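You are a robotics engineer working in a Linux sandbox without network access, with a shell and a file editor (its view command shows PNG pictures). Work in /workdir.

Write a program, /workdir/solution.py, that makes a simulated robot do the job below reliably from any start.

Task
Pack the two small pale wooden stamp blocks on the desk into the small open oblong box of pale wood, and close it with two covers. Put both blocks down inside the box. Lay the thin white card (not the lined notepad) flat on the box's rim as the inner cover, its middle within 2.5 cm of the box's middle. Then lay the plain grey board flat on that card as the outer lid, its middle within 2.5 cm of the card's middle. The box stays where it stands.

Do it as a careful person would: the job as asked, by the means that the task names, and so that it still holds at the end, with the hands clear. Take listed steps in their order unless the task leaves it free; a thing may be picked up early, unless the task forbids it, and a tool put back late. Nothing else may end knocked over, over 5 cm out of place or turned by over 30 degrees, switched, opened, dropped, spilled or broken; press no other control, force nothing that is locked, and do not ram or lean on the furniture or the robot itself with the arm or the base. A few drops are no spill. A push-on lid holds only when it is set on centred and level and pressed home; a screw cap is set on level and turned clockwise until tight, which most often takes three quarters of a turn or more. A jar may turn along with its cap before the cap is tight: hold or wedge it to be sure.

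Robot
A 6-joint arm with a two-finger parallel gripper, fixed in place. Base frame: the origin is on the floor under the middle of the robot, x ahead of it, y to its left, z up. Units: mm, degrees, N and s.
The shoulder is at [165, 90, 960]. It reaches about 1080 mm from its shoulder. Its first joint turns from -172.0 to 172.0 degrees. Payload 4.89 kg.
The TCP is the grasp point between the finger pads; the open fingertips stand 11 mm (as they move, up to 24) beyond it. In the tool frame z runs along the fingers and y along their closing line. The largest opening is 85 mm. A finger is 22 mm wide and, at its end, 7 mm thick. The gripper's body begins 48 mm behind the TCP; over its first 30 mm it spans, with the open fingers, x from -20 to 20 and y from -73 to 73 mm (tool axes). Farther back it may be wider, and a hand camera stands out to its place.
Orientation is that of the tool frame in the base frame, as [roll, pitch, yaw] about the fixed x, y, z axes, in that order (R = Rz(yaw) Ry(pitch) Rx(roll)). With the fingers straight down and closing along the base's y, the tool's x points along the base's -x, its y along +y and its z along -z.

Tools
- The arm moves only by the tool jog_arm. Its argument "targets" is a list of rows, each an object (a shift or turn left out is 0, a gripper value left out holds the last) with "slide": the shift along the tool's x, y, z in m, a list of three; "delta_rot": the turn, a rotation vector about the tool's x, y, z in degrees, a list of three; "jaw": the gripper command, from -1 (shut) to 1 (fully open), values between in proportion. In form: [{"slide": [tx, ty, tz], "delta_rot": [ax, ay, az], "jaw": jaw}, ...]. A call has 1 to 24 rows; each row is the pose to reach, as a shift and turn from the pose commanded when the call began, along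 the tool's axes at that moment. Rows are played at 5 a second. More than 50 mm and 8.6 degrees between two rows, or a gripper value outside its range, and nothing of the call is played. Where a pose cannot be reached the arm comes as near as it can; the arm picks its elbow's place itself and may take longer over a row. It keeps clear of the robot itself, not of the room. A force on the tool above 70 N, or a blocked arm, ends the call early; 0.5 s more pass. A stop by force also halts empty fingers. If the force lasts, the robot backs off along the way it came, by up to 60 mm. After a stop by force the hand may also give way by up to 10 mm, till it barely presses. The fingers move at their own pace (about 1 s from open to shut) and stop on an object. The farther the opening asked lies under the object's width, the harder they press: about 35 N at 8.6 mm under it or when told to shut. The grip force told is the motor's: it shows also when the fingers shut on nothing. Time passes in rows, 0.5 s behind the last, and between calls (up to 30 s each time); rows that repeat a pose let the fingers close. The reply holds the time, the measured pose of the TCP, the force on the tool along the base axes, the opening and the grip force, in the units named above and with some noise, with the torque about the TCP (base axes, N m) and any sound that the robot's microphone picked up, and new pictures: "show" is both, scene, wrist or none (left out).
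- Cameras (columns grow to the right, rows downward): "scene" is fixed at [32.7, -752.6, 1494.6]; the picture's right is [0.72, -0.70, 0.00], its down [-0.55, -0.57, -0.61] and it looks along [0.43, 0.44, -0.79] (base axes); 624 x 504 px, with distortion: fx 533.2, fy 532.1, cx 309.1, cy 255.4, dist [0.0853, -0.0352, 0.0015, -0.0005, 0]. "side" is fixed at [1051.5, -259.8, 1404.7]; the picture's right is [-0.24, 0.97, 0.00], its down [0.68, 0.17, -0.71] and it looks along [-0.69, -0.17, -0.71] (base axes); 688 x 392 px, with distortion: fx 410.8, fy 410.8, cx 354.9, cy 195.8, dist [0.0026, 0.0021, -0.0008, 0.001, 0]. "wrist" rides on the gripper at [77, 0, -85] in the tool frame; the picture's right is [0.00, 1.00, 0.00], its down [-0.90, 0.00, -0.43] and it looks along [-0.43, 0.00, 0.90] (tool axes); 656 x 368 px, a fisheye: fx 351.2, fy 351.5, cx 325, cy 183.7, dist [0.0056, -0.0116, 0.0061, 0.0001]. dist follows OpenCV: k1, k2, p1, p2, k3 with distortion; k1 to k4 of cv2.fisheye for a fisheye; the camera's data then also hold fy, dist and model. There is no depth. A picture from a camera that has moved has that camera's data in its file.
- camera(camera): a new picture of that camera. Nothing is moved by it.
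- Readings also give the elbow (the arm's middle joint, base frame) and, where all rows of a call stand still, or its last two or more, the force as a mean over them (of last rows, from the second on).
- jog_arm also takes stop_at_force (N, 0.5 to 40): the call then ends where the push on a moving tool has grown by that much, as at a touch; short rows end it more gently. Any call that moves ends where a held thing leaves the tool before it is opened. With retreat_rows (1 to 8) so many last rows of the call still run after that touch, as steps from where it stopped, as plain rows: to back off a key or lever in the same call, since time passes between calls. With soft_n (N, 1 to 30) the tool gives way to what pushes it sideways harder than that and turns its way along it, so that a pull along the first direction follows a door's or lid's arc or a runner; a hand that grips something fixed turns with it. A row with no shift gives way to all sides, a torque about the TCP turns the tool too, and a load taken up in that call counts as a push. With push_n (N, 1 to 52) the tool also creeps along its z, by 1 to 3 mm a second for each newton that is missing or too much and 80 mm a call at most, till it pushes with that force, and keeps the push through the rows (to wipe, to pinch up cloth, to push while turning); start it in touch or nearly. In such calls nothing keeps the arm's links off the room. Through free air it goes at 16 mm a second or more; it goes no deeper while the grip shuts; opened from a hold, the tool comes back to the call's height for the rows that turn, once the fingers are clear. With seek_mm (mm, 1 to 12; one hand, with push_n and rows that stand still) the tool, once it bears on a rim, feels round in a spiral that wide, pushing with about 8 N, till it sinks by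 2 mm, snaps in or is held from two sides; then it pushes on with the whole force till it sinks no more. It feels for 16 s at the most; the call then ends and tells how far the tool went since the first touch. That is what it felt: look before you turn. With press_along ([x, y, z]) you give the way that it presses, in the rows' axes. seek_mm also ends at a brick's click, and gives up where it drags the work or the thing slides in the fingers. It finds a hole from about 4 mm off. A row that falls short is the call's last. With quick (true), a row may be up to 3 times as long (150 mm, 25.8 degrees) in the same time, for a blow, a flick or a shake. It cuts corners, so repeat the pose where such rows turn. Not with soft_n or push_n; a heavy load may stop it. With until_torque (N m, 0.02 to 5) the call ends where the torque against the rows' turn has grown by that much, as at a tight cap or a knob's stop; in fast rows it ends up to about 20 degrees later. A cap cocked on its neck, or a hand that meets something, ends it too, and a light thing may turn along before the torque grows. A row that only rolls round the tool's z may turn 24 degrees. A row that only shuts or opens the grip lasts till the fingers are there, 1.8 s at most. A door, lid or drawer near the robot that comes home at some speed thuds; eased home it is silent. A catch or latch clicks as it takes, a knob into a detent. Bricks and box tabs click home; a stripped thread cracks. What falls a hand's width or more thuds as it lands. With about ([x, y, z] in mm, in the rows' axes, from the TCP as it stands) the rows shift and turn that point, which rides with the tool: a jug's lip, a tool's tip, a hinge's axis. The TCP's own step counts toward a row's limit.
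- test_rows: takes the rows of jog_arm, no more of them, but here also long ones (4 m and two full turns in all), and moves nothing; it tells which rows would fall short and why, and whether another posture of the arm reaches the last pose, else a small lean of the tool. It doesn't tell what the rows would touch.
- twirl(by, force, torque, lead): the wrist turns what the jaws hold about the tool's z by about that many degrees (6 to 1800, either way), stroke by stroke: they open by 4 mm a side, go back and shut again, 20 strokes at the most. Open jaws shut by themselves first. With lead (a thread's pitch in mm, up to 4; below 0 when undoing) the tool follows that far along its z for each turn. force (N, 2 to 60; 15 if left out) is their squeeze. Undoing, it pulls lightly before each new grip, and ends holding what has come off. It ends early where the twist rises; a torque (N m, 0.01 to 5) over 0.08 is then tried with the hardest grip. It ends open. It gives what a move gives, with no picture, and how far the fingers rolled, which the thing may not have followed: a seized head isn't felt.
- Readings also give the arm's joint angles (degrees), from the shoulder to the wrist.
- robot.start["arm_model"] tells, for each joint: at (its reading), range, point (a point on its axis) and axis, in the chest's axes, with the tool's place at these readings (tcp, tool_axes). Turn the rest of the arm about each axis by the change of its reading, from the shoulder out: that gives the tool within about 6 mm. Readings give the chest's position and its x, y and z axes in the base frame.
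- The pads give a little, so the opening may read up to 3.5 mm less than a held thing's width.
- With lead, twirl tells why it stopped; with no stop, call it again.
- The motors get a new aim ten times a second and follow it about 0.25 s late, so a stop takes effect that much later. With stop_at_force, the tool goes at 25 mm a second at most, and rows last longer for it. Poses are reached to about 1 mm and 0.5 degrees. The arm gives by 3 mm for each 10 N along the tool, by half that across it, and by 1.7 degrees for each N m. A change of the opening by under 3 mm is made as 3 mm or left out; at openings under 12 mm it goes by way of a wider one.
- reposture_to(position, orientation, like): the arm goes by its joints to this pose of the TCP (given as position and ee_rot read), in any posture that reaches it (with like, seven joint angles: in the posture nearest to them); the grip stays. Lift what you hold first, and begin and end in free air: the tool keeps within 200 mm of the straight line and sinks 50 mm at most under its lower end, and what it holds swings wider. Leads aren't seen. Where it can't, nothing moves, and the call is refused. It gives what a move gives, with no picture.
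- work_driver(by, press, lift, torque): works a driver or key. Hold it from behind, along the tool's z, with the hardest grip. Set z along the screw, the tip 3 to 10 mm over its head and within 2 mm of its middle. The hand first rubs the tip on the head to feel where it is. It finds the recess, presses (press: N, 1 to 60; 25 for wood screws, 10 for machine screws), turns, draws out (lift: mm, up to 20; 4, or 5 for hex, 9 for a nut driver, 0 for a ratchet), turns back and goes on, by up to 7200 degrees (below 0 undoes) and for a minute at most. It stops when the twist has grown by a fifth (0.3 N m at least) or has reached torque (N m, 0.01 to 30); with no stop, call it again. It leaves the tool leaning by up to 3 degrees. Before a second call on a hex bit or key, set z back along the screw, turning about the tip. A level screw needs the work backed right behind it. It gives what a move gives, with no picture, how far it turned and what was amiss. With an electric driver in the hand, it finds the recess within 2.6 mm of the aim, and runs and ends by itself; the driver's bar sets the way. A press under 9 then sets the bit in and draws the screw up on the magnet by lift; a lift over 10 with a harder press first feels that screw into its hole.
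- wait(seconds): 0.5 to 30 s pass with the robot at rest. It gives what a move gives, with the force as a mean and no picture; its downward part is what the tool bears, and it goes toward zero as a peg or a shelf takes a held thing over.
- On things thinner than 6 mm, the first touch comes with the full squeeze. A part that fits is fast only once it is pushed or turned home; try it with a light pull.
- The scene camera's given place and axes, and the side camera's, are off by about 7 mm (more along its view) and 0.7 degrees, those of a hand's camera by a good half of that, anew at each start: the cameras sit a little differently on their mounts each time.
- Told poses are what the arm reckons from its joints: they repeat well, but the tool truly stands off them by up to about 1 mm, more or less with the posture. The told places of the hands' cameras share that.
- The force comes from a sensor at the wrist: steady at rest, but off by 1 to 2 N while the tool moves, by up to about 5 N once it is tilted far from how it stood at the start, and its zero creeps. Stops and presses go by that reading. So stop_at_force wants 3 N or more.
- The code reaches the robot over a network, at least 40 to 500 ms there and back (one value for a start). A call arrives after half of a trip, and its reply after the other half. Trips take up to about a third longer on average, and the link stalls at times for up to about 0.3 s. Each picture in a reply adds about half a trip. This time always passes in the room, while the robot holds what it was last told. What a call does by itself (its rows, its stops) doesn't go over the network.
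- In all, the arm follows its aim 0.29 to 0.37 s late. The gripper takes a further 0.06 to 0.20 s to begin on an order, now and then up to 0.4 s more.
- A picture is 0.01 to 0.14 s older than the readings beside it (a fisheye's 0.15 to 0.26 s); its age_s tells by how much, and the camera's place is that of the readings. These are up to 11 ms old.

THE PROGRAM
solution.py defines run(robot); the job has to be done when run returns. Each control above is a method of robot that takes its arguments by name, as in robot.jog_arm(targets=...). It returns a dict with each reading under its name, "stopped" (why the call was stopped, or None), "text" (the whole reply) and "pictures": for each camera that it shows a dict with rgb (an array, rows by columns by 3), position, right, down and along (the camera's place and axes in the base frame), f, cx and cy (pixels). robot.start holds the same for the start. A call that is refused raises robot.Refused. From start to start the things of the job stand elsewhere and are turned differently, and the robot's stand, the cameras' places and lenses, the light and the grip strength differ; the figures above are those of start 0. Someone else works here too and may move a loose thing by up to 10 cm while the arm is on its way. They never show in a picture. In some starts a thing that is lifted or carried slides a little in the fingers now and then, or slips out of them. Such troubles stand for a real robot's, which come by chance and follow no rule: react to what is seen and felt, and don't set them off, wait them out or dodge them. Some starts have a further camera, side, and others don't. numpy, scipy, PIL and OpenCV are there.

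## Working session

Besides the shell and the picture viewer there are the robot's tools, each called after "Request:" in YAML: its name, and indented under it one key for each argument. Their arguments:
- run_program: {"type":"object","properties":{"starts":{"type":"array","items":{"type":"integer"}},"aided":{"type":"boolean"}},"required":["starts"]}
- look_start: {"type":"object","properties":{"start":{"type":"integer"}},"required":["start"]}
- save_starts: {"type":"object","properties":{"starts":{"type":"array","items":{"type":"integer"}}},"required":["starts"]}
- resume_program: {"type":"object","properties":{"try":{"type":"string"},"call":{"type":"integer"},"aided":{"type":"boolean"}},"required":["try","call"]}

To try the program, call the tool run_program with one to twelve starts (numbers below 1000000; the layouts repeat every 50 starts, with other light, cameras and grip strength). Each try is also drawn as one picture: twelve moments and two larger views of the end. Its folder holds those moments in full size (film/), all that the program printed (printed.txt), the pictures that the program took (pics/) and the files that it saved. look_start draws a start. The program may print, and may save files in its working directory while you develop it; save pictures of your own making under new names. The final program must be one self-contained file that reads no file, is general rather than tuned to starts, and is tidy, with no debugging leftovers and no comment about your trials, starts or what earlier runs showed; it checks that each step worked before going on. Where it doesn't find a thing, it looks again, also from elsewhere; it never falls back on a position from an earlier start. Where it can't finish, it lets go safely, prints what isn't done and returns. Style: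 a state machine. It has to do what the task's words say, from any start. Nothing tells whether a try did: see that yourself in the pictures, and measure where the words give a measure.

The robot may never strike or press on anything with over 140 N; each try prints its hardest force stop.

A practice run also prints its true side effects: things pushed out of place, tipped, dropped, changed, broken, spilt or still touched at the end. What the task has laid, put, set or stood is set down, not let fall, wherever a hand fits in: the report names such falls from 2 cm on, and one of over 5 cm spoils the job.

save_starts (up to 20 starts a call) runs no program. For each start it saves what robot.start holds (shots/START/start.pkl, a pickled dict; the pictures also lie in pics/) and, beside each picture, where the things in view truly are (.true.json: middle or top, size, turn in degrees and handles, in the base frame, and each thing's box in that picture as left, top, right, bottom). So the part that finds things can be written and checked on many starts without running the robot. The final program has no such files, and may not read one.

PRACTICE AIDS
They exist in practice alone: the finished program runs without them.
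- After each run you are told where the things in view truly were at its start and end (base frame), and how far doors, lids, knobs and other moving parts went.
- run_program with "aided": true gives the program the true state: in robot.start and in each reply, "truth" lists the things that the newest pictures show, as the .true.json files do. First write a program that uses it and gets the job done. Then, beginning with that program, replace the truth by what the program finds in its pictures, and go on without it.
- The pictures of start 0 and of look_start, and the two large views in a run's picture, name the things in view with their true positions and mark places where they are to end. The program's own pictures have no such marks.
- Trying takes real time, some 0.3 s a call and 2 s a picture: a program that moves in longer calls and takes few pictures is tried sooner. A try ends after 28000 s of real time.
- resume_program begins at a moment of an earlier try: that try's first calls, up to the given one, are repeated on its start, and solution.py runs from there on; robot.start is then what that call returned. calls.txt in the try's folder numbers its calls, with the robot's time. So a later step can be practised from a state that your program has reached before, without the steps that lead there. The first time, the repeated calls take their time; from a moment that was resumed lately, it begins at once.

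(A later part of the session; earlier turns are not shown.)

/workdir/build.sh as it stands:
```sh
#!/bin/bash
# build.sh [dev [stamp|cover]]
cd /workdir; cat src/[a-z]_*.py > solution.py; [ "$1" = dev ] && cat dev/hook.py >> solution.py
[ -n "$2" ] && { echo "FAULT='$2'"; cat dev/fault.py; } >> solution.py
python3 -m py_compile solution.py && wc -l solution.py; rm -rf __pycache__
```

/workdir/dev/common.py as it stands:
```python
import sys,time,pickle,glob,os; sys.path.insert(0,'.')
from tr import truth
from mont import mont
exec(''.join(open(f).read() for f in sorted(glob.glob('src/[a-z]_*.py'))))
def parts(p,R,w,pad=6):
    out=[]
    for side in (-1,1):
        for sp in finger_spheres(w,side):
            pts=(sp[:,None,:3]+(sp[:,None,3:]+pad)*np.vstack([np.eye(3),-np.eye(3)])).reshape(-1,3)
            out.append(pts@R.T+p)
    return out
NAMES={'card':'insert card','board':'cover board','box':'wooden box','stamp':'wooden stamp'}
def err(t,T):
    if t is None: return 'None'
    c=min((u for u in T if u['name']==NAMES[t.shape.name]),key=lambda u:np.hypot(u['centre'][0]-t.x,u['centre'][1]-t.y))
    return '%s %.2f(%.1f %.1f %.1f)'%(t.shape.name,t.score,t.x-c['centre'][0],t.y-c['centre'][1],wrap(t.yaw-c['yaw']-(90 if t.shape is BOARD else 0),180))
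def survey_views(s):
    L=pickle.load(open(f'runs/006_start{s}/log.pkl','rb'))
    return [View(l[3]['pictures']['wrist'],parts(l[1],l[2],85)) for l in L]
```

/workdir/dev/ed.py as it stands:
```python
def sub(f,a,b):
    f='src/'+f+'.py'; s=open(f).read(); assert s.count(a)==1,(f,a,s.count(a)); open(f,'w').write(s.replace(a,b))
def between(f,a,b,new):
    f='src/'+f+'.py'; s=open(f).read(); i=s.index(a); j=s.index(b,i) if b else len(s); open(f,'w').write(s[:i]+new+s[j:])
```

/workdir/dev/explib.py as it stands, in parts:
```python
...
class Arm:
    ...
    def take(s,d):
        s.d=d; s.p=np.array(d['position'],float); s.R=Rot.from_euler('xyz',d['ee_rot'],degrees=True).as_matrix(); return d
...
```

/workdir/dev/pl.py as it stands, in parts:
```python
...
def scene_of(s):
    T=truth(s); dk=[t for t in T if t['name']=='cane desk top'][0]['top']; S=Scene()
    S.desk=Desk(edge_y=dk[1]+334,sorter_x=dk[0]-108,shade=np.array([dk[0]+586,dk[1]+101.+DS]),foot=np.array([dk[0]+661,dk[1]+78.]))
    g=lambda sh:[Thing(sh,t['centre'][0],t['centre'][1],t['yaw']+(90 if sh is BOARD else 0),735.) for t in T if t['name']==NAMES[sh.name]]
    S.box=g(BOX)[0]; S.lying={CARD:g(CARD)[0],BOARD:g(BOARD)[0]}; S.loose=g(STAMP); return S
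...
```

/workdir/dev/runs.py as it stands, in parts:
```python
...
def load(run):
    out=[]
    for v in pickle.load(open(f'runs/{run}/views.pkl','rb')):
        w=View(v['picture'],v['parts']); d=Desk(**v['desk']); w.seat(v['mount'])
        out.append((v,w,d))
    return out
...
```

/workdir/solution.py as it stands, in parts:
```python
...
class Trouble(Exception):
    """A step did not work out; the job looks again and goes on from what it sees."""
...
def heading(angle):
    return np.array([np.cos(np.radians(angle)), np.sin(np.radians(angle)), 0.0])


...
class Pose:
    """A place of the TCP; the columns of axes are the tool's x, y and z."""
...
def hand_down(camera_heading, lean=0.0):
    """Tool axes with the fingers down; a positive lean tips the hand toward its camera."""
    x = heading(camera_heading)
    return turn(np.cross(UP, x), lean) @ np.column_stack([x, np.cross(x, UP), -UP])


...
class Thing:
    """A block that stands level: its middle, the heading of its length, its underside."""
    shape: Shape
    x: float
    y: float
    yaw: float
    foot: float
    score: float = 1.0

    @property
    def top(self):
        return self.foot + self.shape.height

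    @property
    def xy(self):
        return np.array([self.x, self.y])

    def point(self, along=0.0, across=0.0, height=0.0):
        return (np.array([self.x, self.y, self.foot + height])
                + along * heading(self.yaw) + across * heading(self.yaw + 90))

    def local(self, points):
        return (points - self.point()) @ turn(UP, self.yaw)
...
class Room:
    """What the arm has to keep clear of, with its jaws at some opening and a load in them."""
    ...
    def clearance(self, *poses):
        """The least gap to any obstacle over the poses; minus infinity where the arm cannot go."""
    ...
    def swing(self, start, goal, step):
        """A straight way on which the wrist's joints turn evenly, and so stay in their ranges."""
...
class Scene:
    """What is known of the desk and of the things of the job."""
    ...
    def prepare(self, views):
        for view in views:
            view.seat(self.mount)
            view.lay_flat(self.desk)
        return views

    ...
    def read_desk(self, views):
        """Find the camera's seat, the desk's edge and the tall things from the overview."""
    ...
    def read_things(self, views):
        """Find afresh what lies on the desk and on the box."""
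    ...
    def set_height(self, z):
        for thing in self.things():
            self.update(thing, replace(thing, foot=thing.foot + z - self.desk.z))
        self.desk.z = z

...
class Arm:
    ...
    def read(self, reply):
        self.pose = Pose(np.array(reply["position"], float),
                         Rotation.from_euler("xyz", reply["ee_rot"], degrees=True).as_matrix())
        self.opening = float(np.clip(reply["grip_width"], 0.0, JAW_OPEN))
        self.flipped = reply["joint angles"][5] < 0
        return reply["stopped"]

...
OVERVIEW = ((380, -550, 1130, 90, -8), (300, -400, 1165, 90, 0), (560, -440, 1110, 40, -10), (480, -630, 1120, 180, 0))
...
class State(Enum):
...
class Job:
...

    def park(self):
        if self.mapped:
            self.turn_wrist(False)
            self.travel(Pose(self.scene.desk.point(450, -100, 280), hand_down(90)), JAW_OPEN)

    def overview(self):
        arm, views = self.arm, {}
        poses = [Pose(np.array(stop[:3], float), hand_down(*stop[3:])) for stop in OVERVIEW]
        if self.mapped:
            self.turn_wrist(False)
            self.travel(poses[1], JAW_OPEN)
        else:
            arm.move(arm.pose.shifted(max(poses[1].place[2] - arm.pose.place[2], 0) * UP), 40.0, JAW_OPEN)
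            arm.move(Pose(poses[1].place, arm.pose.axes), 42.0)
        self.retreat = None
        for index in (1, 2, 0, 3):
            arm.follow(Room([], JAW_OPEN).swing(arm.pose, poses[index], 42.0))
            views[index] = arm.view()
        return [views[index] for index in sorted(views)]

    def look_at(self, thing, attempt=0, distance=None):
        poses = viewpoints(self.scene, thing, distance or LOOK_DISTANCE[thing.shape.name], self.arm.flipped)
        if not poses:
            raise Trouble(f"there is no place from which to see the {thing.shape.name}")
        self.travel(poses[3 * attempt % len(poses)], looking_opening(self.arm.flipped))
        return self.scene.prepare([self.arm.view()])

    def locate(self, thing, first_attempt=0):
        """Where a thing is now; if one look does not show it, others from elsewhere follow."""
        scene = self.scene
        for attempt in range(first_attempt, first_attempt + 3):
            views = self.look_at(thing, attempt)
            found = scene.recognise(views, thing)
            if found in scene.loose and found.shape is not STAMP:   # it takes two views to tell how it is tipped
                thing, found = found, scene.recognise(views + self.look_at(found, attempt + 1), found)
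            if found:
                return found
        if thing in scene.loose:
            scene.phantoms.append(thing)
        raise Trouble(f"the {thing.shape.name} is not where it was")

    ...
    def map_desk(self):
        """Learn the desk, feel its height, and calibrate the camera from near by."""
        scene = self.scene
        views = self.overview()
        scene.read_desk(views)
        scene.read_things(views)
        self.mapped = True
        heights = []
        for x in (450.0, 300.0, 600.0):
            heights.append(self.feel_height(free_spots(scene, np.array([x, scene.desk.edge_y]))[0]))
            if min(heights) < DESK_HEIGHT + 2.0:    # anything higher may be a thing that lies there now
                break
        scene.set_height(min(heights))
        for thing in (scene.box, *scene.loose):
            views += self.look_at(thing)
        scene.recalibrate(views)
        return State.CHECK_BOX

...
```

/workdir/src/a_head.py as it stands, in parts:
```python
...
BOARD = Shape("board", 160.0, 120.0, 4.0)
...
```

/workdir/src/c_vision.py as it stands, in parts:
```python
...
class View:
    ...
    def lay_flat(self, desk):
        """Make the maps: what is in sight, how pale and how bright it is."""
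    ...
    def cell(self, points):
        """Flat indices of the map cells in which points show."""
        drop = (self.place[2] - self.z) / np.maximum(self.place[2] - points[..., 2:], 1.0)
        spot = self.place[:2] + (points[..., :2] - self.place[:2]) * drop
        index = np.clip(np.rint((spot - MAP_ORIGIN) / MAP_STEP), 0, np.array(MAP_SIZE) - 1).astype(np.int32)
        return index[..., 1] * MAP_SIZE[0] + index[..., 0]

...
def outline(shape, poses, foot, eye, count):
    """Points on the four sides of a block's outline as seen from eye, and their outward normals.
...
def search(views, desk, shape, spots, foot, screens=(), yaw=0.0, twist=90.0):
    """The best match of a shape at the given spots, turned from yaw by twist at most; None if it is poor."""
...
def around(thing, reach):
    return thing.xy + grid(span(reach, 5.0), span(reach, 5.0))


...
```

```bash
cd /workdir && cat > /tmp/e5.py <<'EOF'
import sys; sys.path.insert(0,'dev')
from ed import *
sub('a_head','''    @property
    def inward(self):''','''    @property
    def known(self):
        return all(part is not None for part in (self.edge_y, self.sorter_x, self.shade, self.foot))

    @property
    def inward(self):''')
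sub('g_job','''    def park(self):
        if self.mapped:''','''    def park(self):
        if self.scene.desk.known:''')
sub('g_job','''    def overview(self):
        arm, views = self.arm, {}
        poses = [Pose(np.array(stop[:3], float), hand_down(*stop[3:])) for stop in OVERVIEW]
        if self.mapped:''','''    def overview(self, attempt):
        """Pictures from high above; each further attempt takes them from other places."""
        arm, views, aside = self.arm, {}, 45.0 * min(attempt, 1) * heading(135 * attempt)
        poses = [Pose(aside + stop[:3], hand_down(*stop[3:])) for stop in OVERVIEW]
        if self.scene.desk.known:''')
sub('g_job','''        scene = self.scene
        views = self.overview()
        scene.read_desk(views)
        scene.read_things(views)
        self.mapped = True
''','''        views = self.overview(self.visits[State.MAP_DESK] - 1)
        scene = self.scene = Scene()
        scene.read_desk(views)
        scene.read_things(views)
''')
sub('g_job','''        scene.set_height(min(heights))
''','''        scene.set_height(min(heights))
        self.mapped = True
''')
sub('g_job','''        scene = self.scene
        views = scene.prepare(self.overview()) + self.look_at(scene.box, self.visits[State.SURVEY], 330.0)
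''','''        scene, visits = self.scene, self.visits[State.SURVEY]
        views = scene.prepare(self.overview(visits - 1)) + self.look_at(scene.box, visits, 330.0)
''')
EOF
python3 /tmp/e5.py && ./build.sh && python3 dev/lint.py && cat > dev/h2.py <<'EOF'
exec(open('/workdir/dev/pl.py').read().split('if __na'+'me__')[0])
worst={}
for s in (0,1,3,4,5,8,10,13,22,28):
    S=scene_of(s); R=Room([S.desk],85)
    for a in range(10):
        P=[Pose(45.0*min(a,1)*heading(135*a)+t[:3],hand_down(*t[3:])) for t in OVERVIEW]
        way=[P[1]]
        for i in (2,0,3): way+=R.swing(way[-1],P[i],42.)
        worst[a]=min(worst.get(a,1e9),R.clearance(*way))
print({a:round(v) if np.isfinite(v) else v for a,v in worst.items()})
EOF
python3 dev/h2.py; cat > dev/mapfault.py <<'EOF'

# practice only: the first mappings fail at different points
def _failing(cls,name,times):
    old=getattr(cls,name); n=[0]
    def new(self,*a,**k):
        r=old(self,*a,**k); n[0]+=1
        if n[0] in times: raise Trouble('injected after '+name)
        return r
    setattr(cls,name,new)
_failing(Scene,'read_desk',(1,)); _failing(Scene,'read_things',(1,)); _failing(Job,'feel_height',(1,)); _failing(Scene,'read_packed',(1,2))
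EOF
./build.sh dev && cat dev/mapfault.py >> solution.py
```

```text
1755 solution.py
once: ['numpy', 'map_desk', 'survey', 'check_box', 'make_room', 'take_stamp', 'put_stamp', 'slide_cover', 'take_cover', 'lay_cover', 'check_cover', 'retake_cover', 'recover']
long [] trailing []
[]
{0: 104, 1: 140, 2: 76, 3: 106, 4: 124, 5: 75, 6: 132, 7: 98, 8: 91, 9: 140}
1848 solution.py
```

Request:
run_program:
  starts: [75,76,77,79,80,89]
  aided: true

```text
start 75: the program ran to its end; ended at 511 s after 183 calls; force stops 0; side effects: none; picture: runs/021_start75/film.png
truly, at the start (base frame, mm): wooden stamp middle [520.0, -574.0, 746.0], turned 67.0 degrees; wooden box middle [658.0, -521.0, 760.0], turned 5.0 degrees; wooden stamp middle [265.0, -462.0, 746.0], turned 117.0 degrees; insert card middle [418.0, -550.0, 735.0], turned 0.0 degrees; cane desk top top [50.0, -745.0, 735.0], turned 0.0 degrees; cover board middle [68.0, -523.0, 737.0], turned 0.0 degrees; file folder middle [-82.0, -594.0, 987.0], turned -3.0 degrees; desk lamp shade middle [636.0, -644.0, 923.0], turned to -0.0 degrees (shut 0.0, open 50.0); file folder middle [-98.0, -599.0, 984.0], turned -3.0 degrees
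truly, at the end (base frame, mm): wooden stamp middle [520.0, -574.0, 746.0], turned 67.0 degrees; wooden box middle [658.0, -521.0, 760.0], turned 5.0 degrees; wooden stamp middle [623.0, -523.0, 751.0], turned 94.0 degrees; insert card middle [418.0, -550.0, 735.0], turned 0.0 degrees; cane desk top top [50.0, -745.0, 735.0], turned 0.0 degrees; cover board middle [68.0, -523.0, 737.0], turned 0.0 degrees; desk lamp shade middle [636.0, -644.0, 923.0], turned to -0.0 degrees (shut 0.0, open 50.0)
truly, parts that move: desk lamp shade turns from 0 (shut) to 50 (open) degrees: -0 at the start, -0 to -0 on the way, -0 at the end; desk lamp button slides from 0 (shut) to 2 (open) mm: -0 at the start, -0 to -0 on the way, -0 at the end; keyboard delete key slides from 0 (shut) to 2 (open) mm: -0 at the start, -0 to -0 on the way, -0 at the end; keyboard zero key slides from 0 (shut) to 2 (open) mm: -0 at the start, -0 to -0 on the way, -0 at the end; keyboard dash key slides from 0 (shut) to 2 (open) mm: -0 at the start, -0 to -0 on the way, -0 at the end; keyboard nine key slides from 0 (shut) to 2 (open) mm: -0 at the start, -0 to -0 on the way, -0 at the end; keyboard p key slides from 0 (shut) to 2 (open) mm: -0 at the start, -0 to -0 on the way, -0 at the end; keyboard eight key slides from 0 (shut) to 2 (open) mm: -0 at the start, -0 to -0 on the way, -0 at the end
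MAP_DESK: injected after read_desk
MAP_DESK: injected after read_things
MAP_DESK: injected after feel_height
CHECK_BOX: injected after read_packed
CHECK_BOX: injected after read_packed
Not done: second stamp in the box, card on the box, board on the card.
MD R MD R MD R MD CB R S CB R S CB TS PS CB MR CB MR CB MR CB MR CB MR CB MR CB MR CB MR CB MR CB MR CB | t 511 calls 183 pics 46 real 720

start 76: the program ran to its end; ended at 516 s after 195 calls; force stops 0; side effects: none; picture: runs/021_start76/film.png
truly, at the start (base frame, mm): wooden stamp middle [381.0, -655.0, 746.0], turned -44.0 degrees; wooden box middle [700.0, -505.0, 760.0], turned 5.0 degrees; wooden stamp middle [424.0, -446.0, 746.0], turned 54.0 degrees; insert card middle [522.0, -550.0, 735.0], turned 0.0 degrees; cane desk top top [150.0, -745.0, 735.0], turned 0.0 degrees; cover board middle [126.0, -561.0, 737.0], turned 0.0 degrees; file folder middle [2.0, -599.0, 984.0], turned -3.0 degrees; file folder middle [18.0, -594.0, 987.0], turned -3.0 degrees; spiral notebook middle [-14.0, -603.0, 977.0], turned -3.0 degrees; journal middle [-46.0, -609.0, 962.0], turned -3.0 degrees; sketchbook middle [-30.0, -609.0, 962.0], turned -3.0 degrees; planner middle [-72.0, -607.0, 959.0], turned -3.0 degrees; file folder middle [-145.0, -588.0, 987.0], turned -3.0 degrees; padded envelope middle [-160.0, -588.0, 984.0], turned -3.0 degrees; book middle [-96.0, -621.0, 942.0], turned -3.0 degrees; spiral notebook middle [-175.0, -587.0, 973.0], turned -3.0 degrees
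truly, at the end (base frame, mm): wooden stamp middle [680.0, -507.0, 751.0], turned -86.0 degrees; wooden box middle [700.0, -505.0, 760.0], turned 5.0 degrees; wooden stamp middle [739.0, -501.0, 751.0], turned 96.0 degrees; insert card middle [701.0, -501.0, 785.0], turned 5.0 degrees; cane desk top top [150.0, -745.0, 735.0], turned 0.0 degrees; cover board middle [701.0, -496.0, 788.0], turned 6.0 degrees; desk lamp shade middle [736.0, -644.0, 923.0], turned to -0.0 degrees (shut 0.0, open 50.0)
truly, parts that move: desk lamp shade turns from 0 (shut) to 50 (open) degrees: -0 at the start, -0 to -0 on the way, -0 at the end; desk lamp button slides from 0 (shut) to 2 (open) mm: -0 at the start, -0 to -0 on the way, -0 at the end; keyboard delete key slides from 0 (shut) to 2 (open) mm: -0 at the start, -0 to -0 on the way, -0 at the end; keyboard zero key slides from 0 (shut) to 2 (open) mm: -0 at the start, -0 to -0 on the way, -0 at the end; keyboard nine key slides from 0 (shut) to 2 (open) mm: -0 at the start, -0 to -0 on the way, -0 at the end; keyboard dash key slides from 0 (shut) to 2 (open) mm: -0 at the start, -0 to -0 on the way, -0 at the end; keyboard eight key slides from 0 (shut) to 2 (open) mm: -0 at the start, -0 to -0 on the way, -0 at the end; keyboard p key slides from 0 (shut) to 2 (open) mm: -0 at the start, -0 to -0 on the way, -0 at the end
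MAP_DESK: injected after read_desk
MAP_DESK: injected after read_things
MAP_DESK: injected after feel_height
CHECK_BOX: injected after read_packed
CHECK_BOX: injected after read_packed
Done.
MD R MD R MD R MD CB R S CB R S CB TS PS CB MR CB TS PS CB SC SC TC LC CC SC SC SC TC LC CC | t 516 calls 195 pics 53 real 758

start 77: the program ran to its end; ended at 624 s after 212 calls; force stops 0; side effects: none; picture: runs/021_start77/film.png
truly, at the start (base frame, mm): wooden stamp middle [636.0, -543.0, 746.0], turned 11.0 degrees; wooden box middle [776.0, -528.0, 760.0], turned 5.0 degrees; wooden stamp middle [529.0, -580.0, 746.0], turned -165.0 degrees; insert card middle [389.0, -530.0, 735.0], turned 0.0 degrees; cane desk top top [100.0, -745.0, 735.0], turned 0.0 degrees; cover board middle [186.0, -499.0, 737.0], turned 0.0 degrees; desk lamp shade middle [686.0, -644.0, 923.0], turned to -0.0 degrees (shut 0.0, open 50.0); desk lamp button middle [736.0, -661.0, 767.0], slid to -0.0 (shut 0.0, open 2.0)
truly, at the end (base frame, mm): wooden stamp middle [795.0, -527.0, 751.0], turned -85.0 degrees; wooden box middle [776.0, -528.0, 760.0], turned 5.0 degrees; wooden stamp middle [738.0, -530.0, 751.0], turned 94.0 degrees; insert card middle [777.0, -522.0, 785.0], turned 5.0 degrees; cane desk top top [100.0, -745.0, 735.0], turned 0.0 degrees; cover board middle [778.0, -518.0, 788.0], turned 5.0 degrees; desk lamp shade middle [686.0, -644.0, 923.0], turned to -0.0 degrees (shut 0.0, open 50.0)
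truly, parts that move: desk lamp shade turns from 0 (shut) to 50 (open) degrees: -0 at the start, -0 to -0 on the way, -0 at the end; desk lamp button slides from 0 (shut) to 2 (open) mm: -0 at the start, -0 to -0 on the way, -0 at the end; keyboard delete key slides from 0 (shut) to 2 (open) mm: -0 at the start, -0 to -0 on the way, -0 at the end; keyboard dash key slides from 0 (shut) to 2 (open) mm: -0 at the start, -0 to -0 on the way, -0 at the end; keyboard zero key slides from 0 (shut) to 2 (open) mm: -0 at the start, -0 to -0 on the way, -0 at the end; keyboard nine key slides from 0 (shut) to 2 (open) mm: -0 at the start, -0 to -0 on the way, -0 at the end; keyboard p key slides from 0 (shut) to 2 (open) mm: -0 at the start, -0 to -0 on the way, -0 at the end; keyboard enter key slides from 0 (shut) to 2 (open) mm: -0 at the start, -0 to -0 on the way, -0 at the end
MAP_DESK: injected after read_desk
MAP_DESK: injected after read_things
MAP_DESK: injected after feel_height
CHECK_BOX: injected after read_packed
CHECK_BOX: injected after read_packed
Done.
MD R MD R MD R MD CB R S CB R S CB TS PS CB MR CB TS TS PS TS PS CB SC SC TC LC CC SC SC SC TC LC CC | t 624 calls 212 pics 57 real 903

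start 79: the program ran to its end; ended at 607 s after 235 calls; force stops 0; side effects: none; picture: runs/021_start79/film.png
truly, at the start (base frame, mm): wooden stamp middle [331.0, -663.0, 746.0], turned 99.0 degrees; wooden box middle [788.0, -557.0, 760.0], turned 5.0 degrees; wooden stamp middle [595.0, -665.0, 746.0], turned 101.0 degrees; insert card middle [294.0, -502.0, 735.0], turned 0.0 degrees; cane desk top top [100.0, -795.0, 735.0], turned 0.0 degrees; cover board middle [147.0, -662.0, 737.0], turned 0.0 degrees; sliding window middle [612.0, 435.0, 1179.0], slid to 0.0 (shut 0.0, open 500.0)
truly, at the end (base frame, mm): wooden stamp middle [749.0, -561.0, 751.0], turned 94.0 degrees; wooden box middle [788.0, -557.0, 760.0], turned 5.0 degrees; wooden stamp middle [806.0, -555.0, 751.0], turned -84.0 degrees; insert card middle [787.0, -552.0, 785.0], turned 5.0 degrees; cane desk top top [100.0, -795.0, 735.0], turned 0.0 degrees; cover board middle [793.0, -548.0, 788.0], turned 9.0 degrees; desk lamp shade middle [686.0, -694.0, 923.0], turned to -0.0 degrees (shut 0.0, open 50.0)
truly, parts that move: sliding window slides from 0 (shut) to 500 (open) mm: 0 at the start, 0 to 0 on the way, 0 at the end; desk lamp shade turns from 0 (shut) to 50 (open) degrees: -0 at the start, -0 to -0 on the way, -0 at the end; desk lamp button slides from 0 (shut) to 2 (open) mm: -0 at the start, -0 to -0 on the way, -0 at the end; keyboard delete key slides from 0 (shut) to 2 (open) mm: -0 at the start, -0 to -0 on the way, -0 at the end; keyboard dash key slides from 0 (shut) to 2 (open) mm: -0 at the start, -0 to -0 on the way, -0 at the end; keyboard zero key slides from 0 (shut) to 2 (open) mm: -0 at the start, -0 to -0 on the way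, -0 at the end; keyboard nine key slides from 0 (shut) to 2 (open) mm: -0 at the start, -0 to -0 on the way, -0 at the end; keyboard p key slides from 0 (shut) to 2 (open) mm: -0 at the start, -0 to -0 on the way, -0 at the end
MAP_DESK: injected after read_desk
MAP_DESK: injected after read_things
MAP_DESK: injected after feel_height
CHECK_BOX: injected after read_packed
CHECK_BOX: injected after read_packed
TAKE_STAMP: the arm was stopped: stopped in row 8: the held thing left the tool; the commanded pose is now the measured one
Done.
MD R MD R MD R MD CB R S CB R S CB TS PS CB MR CB TS PS TS R S CB TS PS CB SC SC TC LC CC SC SC SC TC LC CC | t 607 calls 235 pics 63 real 857

start 80: the program ran to its end; ended at 620 s after 205 calls; force stops 0; side effects: none; picture: runs/021_start80/film.png
truly, at the start (base frame, mm): wooden stamp middle [354.0, -487.0, 746.0], turned 167.0 degrees; wooden box middle [755.0, -451.0, 760.0], turned 5.0 degrees; wooden stamp middle [606.0, -469.0, 746.0], turned -18.0 degrees; insert card middle [434.0, -584.0, 735.0], turned 0.0 degrees; cane desk top top [100.0, -695.0, 735.0], turned 0.0 degrees; cover board middle [164.0, -513.0, 737.0], turned 0.0 degrees; file folder middle [-32.0, -544.0, 987.0], turned -3.0 degrees; file folder middle [-48.0, -549.0, 984.0], turned -3.0 degrees; spiral notebook middle [-64.0, -553.0, 977.0], turned -3.0 degrees; sketchbook middle [-80.0, -559.0, 962.0], turned -3.0 degrees; journal middle [-96.0, -559.0, 962.0], turned -3.0 degrees; planner middle [-122.0, -557.0, 959.0], turned -3.0 degrees; book middle [-170.0, -570.0, 944.0], turned -3.0 degrees; file folder middle [-195.0, -538.0, 987.0], turned -3.0 degrees; pen box middle [-88.0, -728.0, 835.0], turned -52.0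 degrees; acrylic file sorter middle [-165.0, -535.0, 862.0], turned -3.0 degrees
truly, at the end (base frame, mm): wooden stamp middle [714.0, -455.0, 751.0], turned 94.0 degrees; wooden box middle [755.0, -451.0, 760.0], turned 5.0 degrees; wooden stamp middle [771.0, -447.0, 751.0], turned -85.0 degrees; insert card middle [753.0, -448.0, 785.0], turned 5.0 degrees; cane desk top top [100.0, -695.0, 735.0], turned 0.0 degrees; cover board middle [756.0, -443.0, 788.0], turned 11.0 degrees; desk lamp shade middle [686.0, -594.0, 923.0], turned to -0.0 degrees (shut 0.0, open 50.0)
truly, parts that move: desk lamp shade turns from 0 (shut) to 50 (open) degrees: -0 at the start, -0 to -0 on the way, -0 at the end; desk lamp button slides from 0 (shut) to 2 (open) mm: -0 at the start, -0 to -0 on the way, -0 at the end; keyboard delete key slides from 0 (shut) to 2 (open) mm: -0 at the start, -0 to -0 on the way, -0 at the end; keyboard zero key slides from 0 (shut) to 2 (open) mm: -0 at the start, -0 to -0 on the way, -0 at the end; keyboard dash key slides from 0 (shut) to 2 (open) mm: -0 at the start, -0 to -0 on the way, -0 at the end; keyboard nine key slides from 0 (shut) to 2 (open) mm: -0 at the start, -0 to -0 on the way, -0 at the end; keyboard p key slides from 0 (shut) to 2 (open) mm: -0 at the start, -0 to -0 on the way, -0 at the end; keyboard enter key slides from 0 (shut) to 2 (open) mm: -0 at the start, -0 to -0 on the way, -0 at the end
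MAP_DESK: injected after read_desk
MAP_DESK: injected after read_things
MAP_DESK: injected after feel_height
CHECK_BOX: injected after read_packed
CHECK_BOX: injected after read_packed
Done.
MD R MD R MD R MD CB R S CB R S CB TS PS CB MR CB TS PS CB SC SC SC TC LC CC SC SC SC TC LC CC | t 620 calls 205 pics 55 real 892

start 89: the program ran to its end; ended at 1102 s after 399 calls; force stops 0; side effects: none; picture: runs/021_start89/film.png
truly, at the start (base frame, mm): wooden stamp middle [533.0, -602.0, 746.0], turned -84.0 degrees; wooden box middle [642.0, -512.0, 760.0], turned 5.0 degrees; wooden stamp middle [474.0, -621.0, 746.0], turned -95.0 degrees; insert card middle [356.0, -598.0, 735.0], turned 0.0 degrees; cane desk top top [100.0, -745.0, 735.0], turned 0.0 degrees; cover board middle [82.0, -491.0, 737.0], turned 0.0 degrees
truly, at the end (base frame, mm): wooden stamp middle [621.0, -514.0, 751.0], turned -85.0 degrees; wooden box middle [642.0, -512.0, 760.0], turned 5.0 degrees; wooden stamp middle [679.0, -508.0, 751.0], turned -84.0 degrees; insert card middle [642.0, -507.0, 785.0], turned 5.0 degrees; cane desk top top [100.0, -745.0, 735.0], turned 0.0 degrees; cover board middle [645.0, -503.0, 788.0], turned 7.0 degrees; desk lamp shade middle [686.0, -644.0, 923.0], turned to -0.0 degrees (shut 0.0, open 50.0)
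truly, parts that move: desk lamp shade turns from 0 (shut) to 50 (open) degrees: -0 at the start, -0 to -0 on the way, -0 at the end; desk lamp button slides from 0 (shut) to 2 (open) mm: -0 at the start, -0 to -0 on the way, -0 at the end; keyboard delete key slides from 0 (shut) to 2 (open) mm: -0 at the start, -0 to -0 on the way, -0 at the end; keyboard dash key slides from 0 (shut) to 2 (open) mm: -0 at the start, -0 to -0 on the way, -0 at the end; keyboard enter key slides from 0 (shut) to 2 (open) mm: -0 at the start, -0 to -0 on the way, -0 at the end; keyboard zero key slides from 0 (shut) to 2 (open) mm: -0 at the start, -0 to -0 on the way, -0 at the end; keyboard p key slides from 0 (shut) to 2 (open) mm: -0 at the start, -0 to -0 on the way, -0 at the end; keyboard nine key slides from 0 (shut) to 2 (open) mm: -0 at the start, -0 to -0 on the way, -0 at the end
MAP_DESK: injected after read_desk
MAP_DESK: injected after read_things
MAP_DESK: injected after feel_height
CHECK_BOX: injected after read_packed
CHECK_BOX: injected after read_packed
TAKE_STAMP: the fingers did not close on the stamp
CHECK_COVER: the board is not where it was
SURVEY: the box is not to be seen
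CHECK_BOX: the box does not hold what it should
CHECK_BOX: there is no place from which to see the box
CHECK_BOX: the box does not hold what it should
CHECK_BOX: the box does not hold what it should
CHECK_BOX: the box does not hold what it should
CHECK_BOX: the box does not hold what it should
SURVEY: the arm fell short of a pose
CHECK_BOX: the box does not hold what it should
CHECK_BOX: the box does not hold what it should
Not done: board on the card.
MD R MD R MD R MD CB R S CB R S CB TS R S CB TS PS CB MR CB TS PS CB SC SC SC TC LC CC SC SC SC TC LC CC R S R S CB R S CB R S CB R S CB R S CB R S CB R S R S CB R S CB | t 1102 calls 399 pics 136 real 1566
```

```bash
cd /workdir; grep 'desk Desk\|recal\|things' runs/021_start75/log.txt | cut -c1-230; grep -A40 -m1 '== make_room' runs/021_start75/log.txt | grep -v 'camera\|      |' | cut -c1-150 | head -30; grep '  packed s' runs/021_start75/log.txt | cut -c1-90
```

```text
  desk Desk(z=735.0, edge_y=np.float64(-409.5040107598878), yaw=np.float64(-0.06689813376103214), sorter_x=-56.0, shade=array([ 638.72444819, -643.25344475]), foot=array([ 710.72444819, -667.25344475])) [ 5.1 -0.4  1.5 -0.   0.  -
  desk Desk(z=735.0, edge_y=np.float64(-409.7449438025941), yaw=np.float64(-0.018250508366256572), sorter_x=-56.0, shade=array([ 636.92482658, -642.94688078]), foot=array([ 711.92482658, -666.94688078])) [ 5.3 -1.   1.4  0.   0.  
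  things box@(659,-519,735,y5) s0.95 e(0.6 1.8 0.1) board@(69,-521,735,y90) s0.96 e(0.5 2.3 -0.2) card@(419,-548,735,y-0) s0.95 e(0.7 1.5 -0.1) stamp@(265,-460,735,y-63) s0.95 e(0.5 2.2 0.3) stamp@(520,-572,735,y66) s0.98 e(0.4 2.
!! Trouble('injected after read_things')
  desk Desk(z=735.0, edge_y=np.float64(-409.96945272188134), yaw=np.float64(0.023685595742930193), sorter_x=-56.0, shade=array([ 639.09756042, -644.20403511]), foot=array([ 711.09756042, -666.70403511])) [ 4.7  0.   0.3 -0.1 -0.  
  things box@(659,-519,735,y5) s0.94 e(0.6 2.2 0.2) board@(67,-521,735,y-90) s0.95 e(-0.6 1.9 -0.1) card@(418,-549,735,y-0) s0.94 e(0.4 1.5 -0.1) stamp@(266,-460,735,y-60) s0.92 e(0.5 2.1 3.3) stamp@(521,-571,735,y69) s0.96 e(1.1 
  desk Desk(z=735.0, edge_y=np.float64(-410.33387705942783), yaw=np.float64(0.0898414946942412), sorter_x=-56.0, shade=array([ 637.8700549 , -642.32691092]), foot=array([ 711.3700549 , -666.32691092])) [ 3.6 -0.7  1.2  0.  -0.1 -0
  things box@(659,-519,735,y5) s0.95 e(0.7 2.2 0.2) board@(68,-522,735,y90) s0.95 e(-0.3 1.0 -0.2) card@(418,-549,735,y-0) s0.94 e(0.3 1.3 -0.1) stamp@(266,-460,735,y-63) s0.95 e(0.6 2.1 0.3) stamp@(521,-572,735,y69) s0.97 e(0.8 2
  recal [ 3.7 -0.3  2.4 -0.1 -0.1 -0.2] z 734.0832192447006 box@(659,-519,734,y5) s0.95 e(0.8 1.8 -0.0) board@(69,-521,734,y90) s0.95 e(0.8 1.9 -0.1) card@(419,-549,734,y-0) s0.94 e(0.9 1.3 -0.1) stamp@(266,-460,734,y-63) s0.95 e(
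  things box@(659,-519,734,y5) s0.95 e(0.8 2.1 0.1) board@(69,-521,734,y90) s0.96 e(1.0 1.5 0.1) card@(419,-549,734,y-0) s0.94 e(0.7 1.4 -0.0) stamp@(266,-460,734,y-60) s0.90 e(1.1 2.1 3.3) stamp@(519,-572,734,y69) s0.91 e(-0.7 2.
  things box@(658,-519,734,y5) s0.96 e(0.5 1.7 0.2) board@(69,-521,734,y-90) s0.97 e(0.6 1.6 0.2) card@(419,-549,734,y0) s0.95 e(0.7 1.4 0.0) stamp@(266,-460,734,y-63) s0.96 e(0.6 2.1 0.3) stamp@(521,-572,734,y66) s0.98 e(0.8 2.5 
== make_room call 101 t 305.4
   #102 jog n2  t309 p[659.0, -498.2, 917.9] F[1.1, -0.4, -0.8] w0.0 q[-49, 43, 63, 106, 90, 40] 
   #103 jog n6  t311 p[692.6, -515.1, 839.2] F[1.1, 0.6, 1.1] w0.0 q[-44, 48, 73, 136, 102, 38] 
   #104 jog n18 {'stop_at_force': 4.0} t316 p[692.8, -516.2, 773.9] F[2.2, -0.3, 1.7] w0.0 q[-44, 53, 74, 143, 102, 38] 
   #105 jog n17 {'stop_at_force': 4.0} t320 p[653.4, -519.0, 773.0] F[1.8, 0.1, 0.7] w0.0 q[-47, 50, 80, 147, 102, 36] 
      truth wooden stamp ([624.0, -523.0, 751.0], 94.0, 0)
   #106 jog n5  t322 p[692.5, -515.5, 774.5] F[1.1, 0.4, 1.5] w0.0 q[-44, 53, 74, 143, 102, 38] 
   #107 jog n5  t324 p[692.2, -515.2, 838.6] F[1.2, -0.3, 0.4] w0.0 q[-44, 48, 73, 136, 102, 38] 
== check_box call 107 t 324.4
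   #108 jog n6  t328 p[658.7, -498.7, 918.7] F[0.4, -0.2, -0.2] w85.2 q[-49, 43, 62, 105, 90, 40] 
  recognise box box@(658,-520,734,y5) s1.00 e(0.3 1.4 -0.0)
  packed stamp@(625,-519,739,y90) s0.83 e(1.1 3.5 -4.0)
== make_room call 109 t 328.1
   #110 jog n2  t332 p[658.7, -498.7, 918.7] F[0.9, -0.3, -0.2] w0.0 q[-49, 43, 62, 105, 90, 40] 
   #111 jog n6  t334 p[665.6, -518.7, 839.1] F[1.1, -0.1, 1.1] w0.0 q[-46, 45, 77, 139, 102, 37] 
   #112 jog n18 {'stop_at_force': 4.0} t339 p[664.6, -517.6, 772.7] F[1.0, 0.4, 1.9] w0.0 q[-46, 51, 78, 145, 102, 36] 
   #113 jog n6 {'stop_at_force': 4.0} t341 p[653.7, -519.1, 774.6] F[1.6, 0.7, 1.2] w0.0 q[-47, 50, 81, 147, 101, 35] 
   #114 jog n3  t342 p[665.2, -517.6, 773.5] F[1.0, 0.1, 1.8] w0.0 q[-46, 51, 78, 145, 102, 37] 
   #115 jog n5  t344 p[664.5, -518.3, 838.7] F[1.5, 0.0, 0.2] w0.0 q[-46, 45, 78, 140, 102, 36] 
== check_box call 115 t 344.5
   #116 jog n6  t348 p[658.4, -498.5, 918.8] F[0.5, -1.0, -0.6] w84.8 q[-49, 43, 62, 105, 90, 40] 
  recognise box box@(658,-520,734,y5) s1.00 e(0.1 1.5 -0.0)
  packed stamp@(625,-519,739,y90) s0.83 e(1.0 3.6 -4.0)
== make_room call 117 t 348.0
   #118 jog n2  t351 p[658.5, -498.5, 918.8] F[0.4, -1.1, -0.6] w0.0 q[-49, 43, 62, 105, 90, 40] 
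   #119 jog n6  t354 p[665.3, -518.4, 839.0] F[1.9, 0.7, 1.7] w0.0 q[-46, 45, 77, 139, 102, 36] 
   #120 jog n18 {'stop_at_force': 4.0} t358 p[665.0, -517.9, 772.8] F[1.1, -0.2, 1.5] w0.0 q[-46, 51, 78, 146, 102, 36] 
   #121 jog n6 {'stop_at_force': 4.0} t360 p[653.2, -518.9, 773.7] F[2.2, 0.4, 0.8] w0.0 q[-47, 50, 80, 147, 102, 36] 
   #122 jog n3  t362 p[664.8, -517.9, 774.6] F[0.3, 0.0, 1.7] w0.0 q[-46, 51, 78, 145, 101, 36] 
   #123 jog n5  t364 p[664.9, -517.7, 838.7] F[1.6, 0.2, 1.2] w0.0 q[-46, 45, 77, 139, 102, 36] 
  packed stamp@(652,-519,739,y90) s1.00 e(0.4 2.4 -5.0)
  packed stamp@(625,-519,739,y90) s0.83 e(1.1 3.5 -4.0)
  packed stamp@(625,-519,739,y90) s0.83 e(1.0 3.6 -4.0)
  packed stamp@(625,-520,739,y90) s0.84 e(1.1 3.4 -4.0)
  packed stamp@(625,-520,739,y90) s0.85 e(1.0 3.5 -4.1)
  packed stamp@(625,-520,739,y90) s0.85 e(2.2 3.5 -4.0)
  packed stamp@(625,-520,739,y90) s0.82 e(2.1 3.3 -4.0)
  packed stamp@(625,-520,739,y90) s0.86 e(2.1 3.4 -4.0)
  packed stamp@(625,-519,739,y90) s0.83 e(1.9 3.7 -4.1)
  packed stamp@(625,-519,739,y90) s0.83 e(2.0 3.5 -4.0)
  packed stamp@(625,-519,739,y90) s0.84 e(2.0 3.5 -4.0)
```

```bash
cd /workdir && grep 'desk Desk\|recal' runs/021_start89/log.txt | cut -c1-230; n=$(grep -n '== lay_cover' runs/021_start89/log.txt | tail -1 | cut -d: -f1); tail -n +$n runs/021_start89/log.txt | grep -v '      |' | cut -c1-190 | head -28;  tail -n +$n runs/021_start89/log.txt | grep 'things\|^!!' | cut -c1-170 | head -12
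```

```text
  desk Desk(z=735.0, edge_y=np.float64(-411.62424827480083), yaw=np.float64(-0.05363687180762677), sorter_x=-10.0, shade=array([ 686.28656011, -646.26259605]), foot=array([ 758.28656011, -670.26259605])) [ 0.7 -3.7 -4.3 -0.1  0.1 
  desk Desk(z=735.0, edge_y=np.float64(-410.8317478340301), yaw=np.float64(-0.05815236594715023), sorter_x=-10.0, shade=array([ 686.26859138, -645.52382671]), foot=array([ 759.76859138, -669.52382671])) [ 1.1 -5.4 -5.5  0.1  0.2 -
  desk Desk(z=735.0, edge_y=np.float64(-411.8066465084516), yaw=np.float64(0.7563863631910632), sorter_x=-26.0, shade=array([ 685.22105596, -640.78148492]), foot=array([ 760.22105596, -662.78148492])) [ -7.   -5.7 -13.    0.1  -0.
  desk Desk(z=735.0, edge_y=np.float64(-410.21509264870883), yaw=np.float64(-0.027545071036727913), sorter_x=-14.0, shade=array([ 685.38654249, -645.04678441]), foot=array([ 758.88654249, -669.04678441])) [ 2.  -5.1 -6.   0.   0.4
  recal [ 1.9 -5.1 -3.8  0.   0.3 -0.3] z 734.8832192447006 box@(640,-512,735,y5) s0.96 e(-1.8 0.3 0.1) card@(353,-597,735,y-0) s0.85 e(-2.7 0.9 -0.2) board@(79,-489,735,y90) s0.81 e(-2.8 2.4 -0.3) stamp@(472,-620,735,y85) s0.99 e
== lay_cover call 217 t 583.1
   plan_lay (array([ 632.1, -412.3,  789.4]), array([ 0.08, -1.  ,  0.  ]), np.float64(18.0))
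   #218 jog n14  t587 p[632.3, -411.0, 820.2] F[3.4, -1.6, -2.2] w3.8 q[-30, 50, 92, 52, -144, -89] 
** SLID cover board lay_cover # 218 [ 4.  -0.1  0.2] ([645.0, -501.0, 819.0], 7.0, 1)
   #219 jog n14 {'stop_at_force': 5.0} t590 p[632.9, -412.3, 789.9] F[3.2, -1.8, -1.7] w3.8 q[-30, 53, 92, 55, -144, -89] 
   #220 jog n2  t592 p[632.8, -412.2, 789.9] F[3.4, -1.9, -0.9] w17.8 q[-30, 53, 92, 55, -144, -89] 
   #221 jog n10  t595 p[629.1, -371.9, 789.4] F[3.2, -2.1, -1.1] w17.8 q[-27, 52, 94, 56, -148, -89] 
== check_cover call 221 t 594.9
   #222 jog n10  t598 p[519.6, -279.8, 999.3] F[3.7, -1.6, -1.6] w30.1 q[-31, 8, 127, 46, -123, -90] 
   #223 rep n0  t604 p[519.9, -280.3, 1000.0] F[1.1, -0.7, -0.7] w30.1 q[-45, 7, 103, 111, 89, 44] 
   #224 jog n10  t607 p[644.2, -506.7, 1005.8] F[1.3, -0.4, -0.4] w85.0 q[-50, 40, 55, 94, 90, -5] 
   #225 camera
  recognise board None
   #226 jog n15  t612 p[634.5, -506.5, 1006.7] F[0.8, -0.7, -0.3] w85.0 q[-51, 38, 58, 96, 90, 83] 
   #227 camera
  recognise board None
   #228 jog n9  t615 p[639.0, -451.7, 988.7] F[0.7, -0.9, -0.1] w85.0 q[-48, 34, 67, 102, 89, 41] 
   #229 camera
  recognise board None
!! Trouble('the board is not where it was')
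== recover call 229 t 615.0
   #230 jog n2 {'stop_at_force': 15.0} t617 p[640.2, -453.0, 987.7] F[1.1, -0.9, -0.5] w85.0 q[-48, 34, 67, 102, 89, 41] 
== survey call 230 t 616.8
   #231 jog n13  t620 p[299.8, -398.2, 1165.8] F[1.3, -1.1, -0.5] w85.0 q[-75, -6, 92, 86, 90, 14] 
   #232 jog n2  t621 p[299.9, -400.3, 1164.6] F[0.9, -0.6, -0.5] w85.0 q[-75, -6, 92, 86, 90, 14] 
   #233 camera
   #234 jog n8  t624 p[560.2, -440.7, 1109.7] F[0.9, -0.7, -0.2] w85.0 q[-56, 21, 69, 89, 80, 83] 
   #235 camera
!! Trouble('the board is not where it was')
!! Trouble('the box is not to be seen')
  things box@(-41,-539,735,y87) s0.51 e(-682.6 -26.6 82.0) stamp@(676,-509,740,y95) s1.00 e(-2.6 -0.6 -1.2) stamp@(620,-513,740,y95) s0.96 e(-1.4 0.6 -0.2)
!! Trouble('the box does not hold what it should')
  things box@(840,-676,735,y2) s0.53 e(198.0 -164.1 -2.6) stamp@(676,-509,740,y95) s1.00 e(-2.6 -0.6 -1.2) stamp@(620,-513,740,y95) s0.96 e(-1.4 0.6 -0.2)
!! Trouble('there is no place from which to see the box')
  things box@(-42,-645,735,y83) s0.53 e(-683.9 -133.1 77.9) (48.0,)stamp@(17,-714,735,y21) s0.28 e(-603.6 -199.7 -73.9) (34.0,)stamp@(729,-771,735,y-48) s0.26 e(49.8 -262
!! Trouble('the box does not hold what it should')
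  things box@(861,-711,735,y64) s0.51 e(219.4 -198.6 58.9) stamp@(811,-422,735,y-27) s0.51 e(132.0 85.9 57.1) (34.0,)stamp@(607,-776,735,y54) s0.27 e(-13.7 -261.5 -41.3)
!! Trouble('the box does not hold what it should')
  things box@(-45,-650,735,y86) s0.55 e(-687.3 -138.1 80.9)
!! Trouble('the box does not hold what it should')
```

```bash
cd /workdir && python3 dev/show.py 021_start89 225 227 229 && cp v/a.png v/b.png && python3 dev/show.py 021_start75 109 117; cat dev/show.py | head -20; cat dev/runs.py | head -30
```

```text
# show.py run call... -> v/a.png
import pickle,cv2,numpy as np,sys
sys.path.insert(0,'.'); from mont import mont
ims=[];lab=[]
for a in sys.argv[1:]:
    if 'start' in a: run=a; V=pickle.load(open(f'runs/{run}/views.pkl','rb')); continue
    for v in V:
        if v['call']==int(a): ims.append(np.ascontiguousarray(np.asarray(v['picture']['rgb'])[...,::-1])); lab.append(run[4:]+' #'+a+' '+v['state'])
mont(ims,'v/a.png',2,520,lab)
# helpers for offline tests on saved views
exec(open('dev/common.py').read())
def load(run):
    out=[]
    for v in pickle.load(open(f'runs/{run}/views.pkl','rb')):
        w=View(v['picture'],v['parts']); d=Desk(**v['desk']); w.seat(v['mount'])
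        out.append((v,w,d))
    return out
def true_things(v):
    return [u for L in v['truth'].values() for u in L]
SH={'card':CARD,'board':BOARD,'box':BOX,'stamp':STAMP}
def known(v): return [Thing(SH[n],x,y,yaw,foot) for n,x,y,yaw,foot in v['things']]
```

View /workdir/v/b.png

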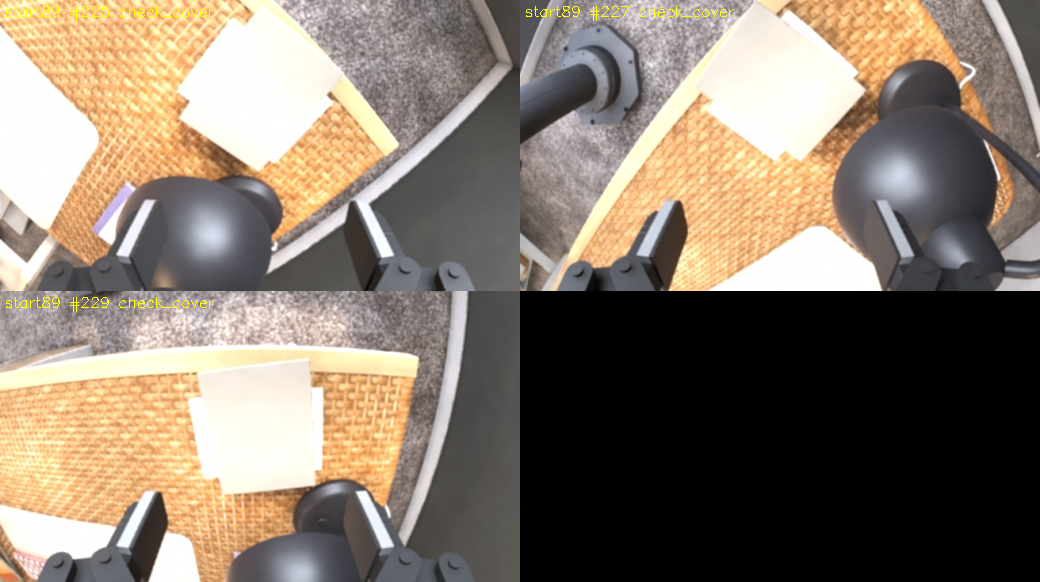

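View /workdir/v/a.png

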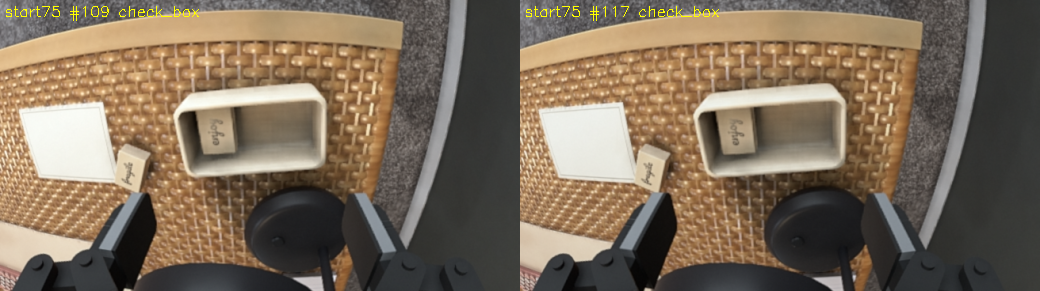

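```bash
cd /workdir && cat > dev/i1.py <<'EOF'
exec(open('dev/runs.py').read())
import glob
def sides(w,d,t,reach=3.0):
    P,N=outline(t.shape,np.array([[t.x,t.y,t.yaw]]),t.foot,w.place,7); i,o=w.cell(P-N*reach),w.cell(P+N*reach)
    dp=w.pale.take(i)-w.pale.take(o); db=w.bright.take(i)-w.bright.take(o)
    return [(w.not_cane.take(o)[0,k].round(1),(w.pale.take(i)-w.plain.take(o))[0,k].round(2),np.hypot(dp,.6*db)[0,k].round(3)) for k in range(4)]
if __name__=='__main__':
  for v,w,d in load('021_start89'):
    if v['call'] in(225,227,229):
        w.lay_flat(d); b=[t for t in known(v) if t.shape is BOARD][0]
        m=search([w],d,BOARD,around(b,110),b.foot,[],b.yaw); print(v['call'],m and (round(m.score,2),round(m.x),round(m.y),round(m.yaw)),'cane',round(w.cane,2))
        if m and v['call']!=227:
            for s in sides(w,d,m): print('   ',*s)
EOF
python3 dev/i1.py
```

```text
225 (0.53, 641, -503, -82) cane 0.52
    [0. 0. 0. 0. 0. 0. 0.] [0.4  0.42 0.38 0.42 0.43 0.47 0.39] [0.521 0.599 0.496 0.741 0.807 0.757 0.441]
    [1. 1. 1. 1. 1. 1. 0.] [ 0.11  0.16 -0.03 -0.    0.   -0.01  0.43] [0.114 0.31  0.028 0.004 0.    0.008 0.461]
    [1. 1. 1. 1. 1. 1. 1.] [0.07 0.09 0.12 0.17 0.17 0.17 0.07] [0.237 0.151 0.131 0.175 0.169 0.166 0.072]
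    [0. 1. 1. 1. 1. 1. 0.] [ 0.48  0.   -0.   -0.    0.    0.    0.17] [0.61  0.001 0.001 0.001 0.002 0.001 0.255]
227 (0.55, 644, -501, -83) cane 0.54
229 (0.6, 642, -500, -83) cane 0.54
    [0.  0.  0.  0.  0.2 0.  0.2] [0.35 0.33 0.39 0.32 0.29 0.3  0.29] [0.39  0.4   0.563 0.453 0.523 0.6   0.616]
    [0.8 0.3 1.  1.  1.  1.  0. ] [ 0.22  0.26 -0.08 -0.06 -0.03 -0.05  0.38] [0.218 0.365 0.086 0.062 0.028 0.061 0.41 ]
    [1. 1. 1. 1. 1. 1. 1.] [0.12 0.1  0.15 0.13 0.11 0.13 0.13] [0.122 0.098 0.156 0.128 0.113 0.129 0.124]
    [0. 1. 1. 1. 1. 1. 0.] [ 0.4  -0.02 -0.02 -0.01 -0.03 -0.06  0.27] [0.449 0.018 0.02  0.009 0.03  0.063 0.281]
```

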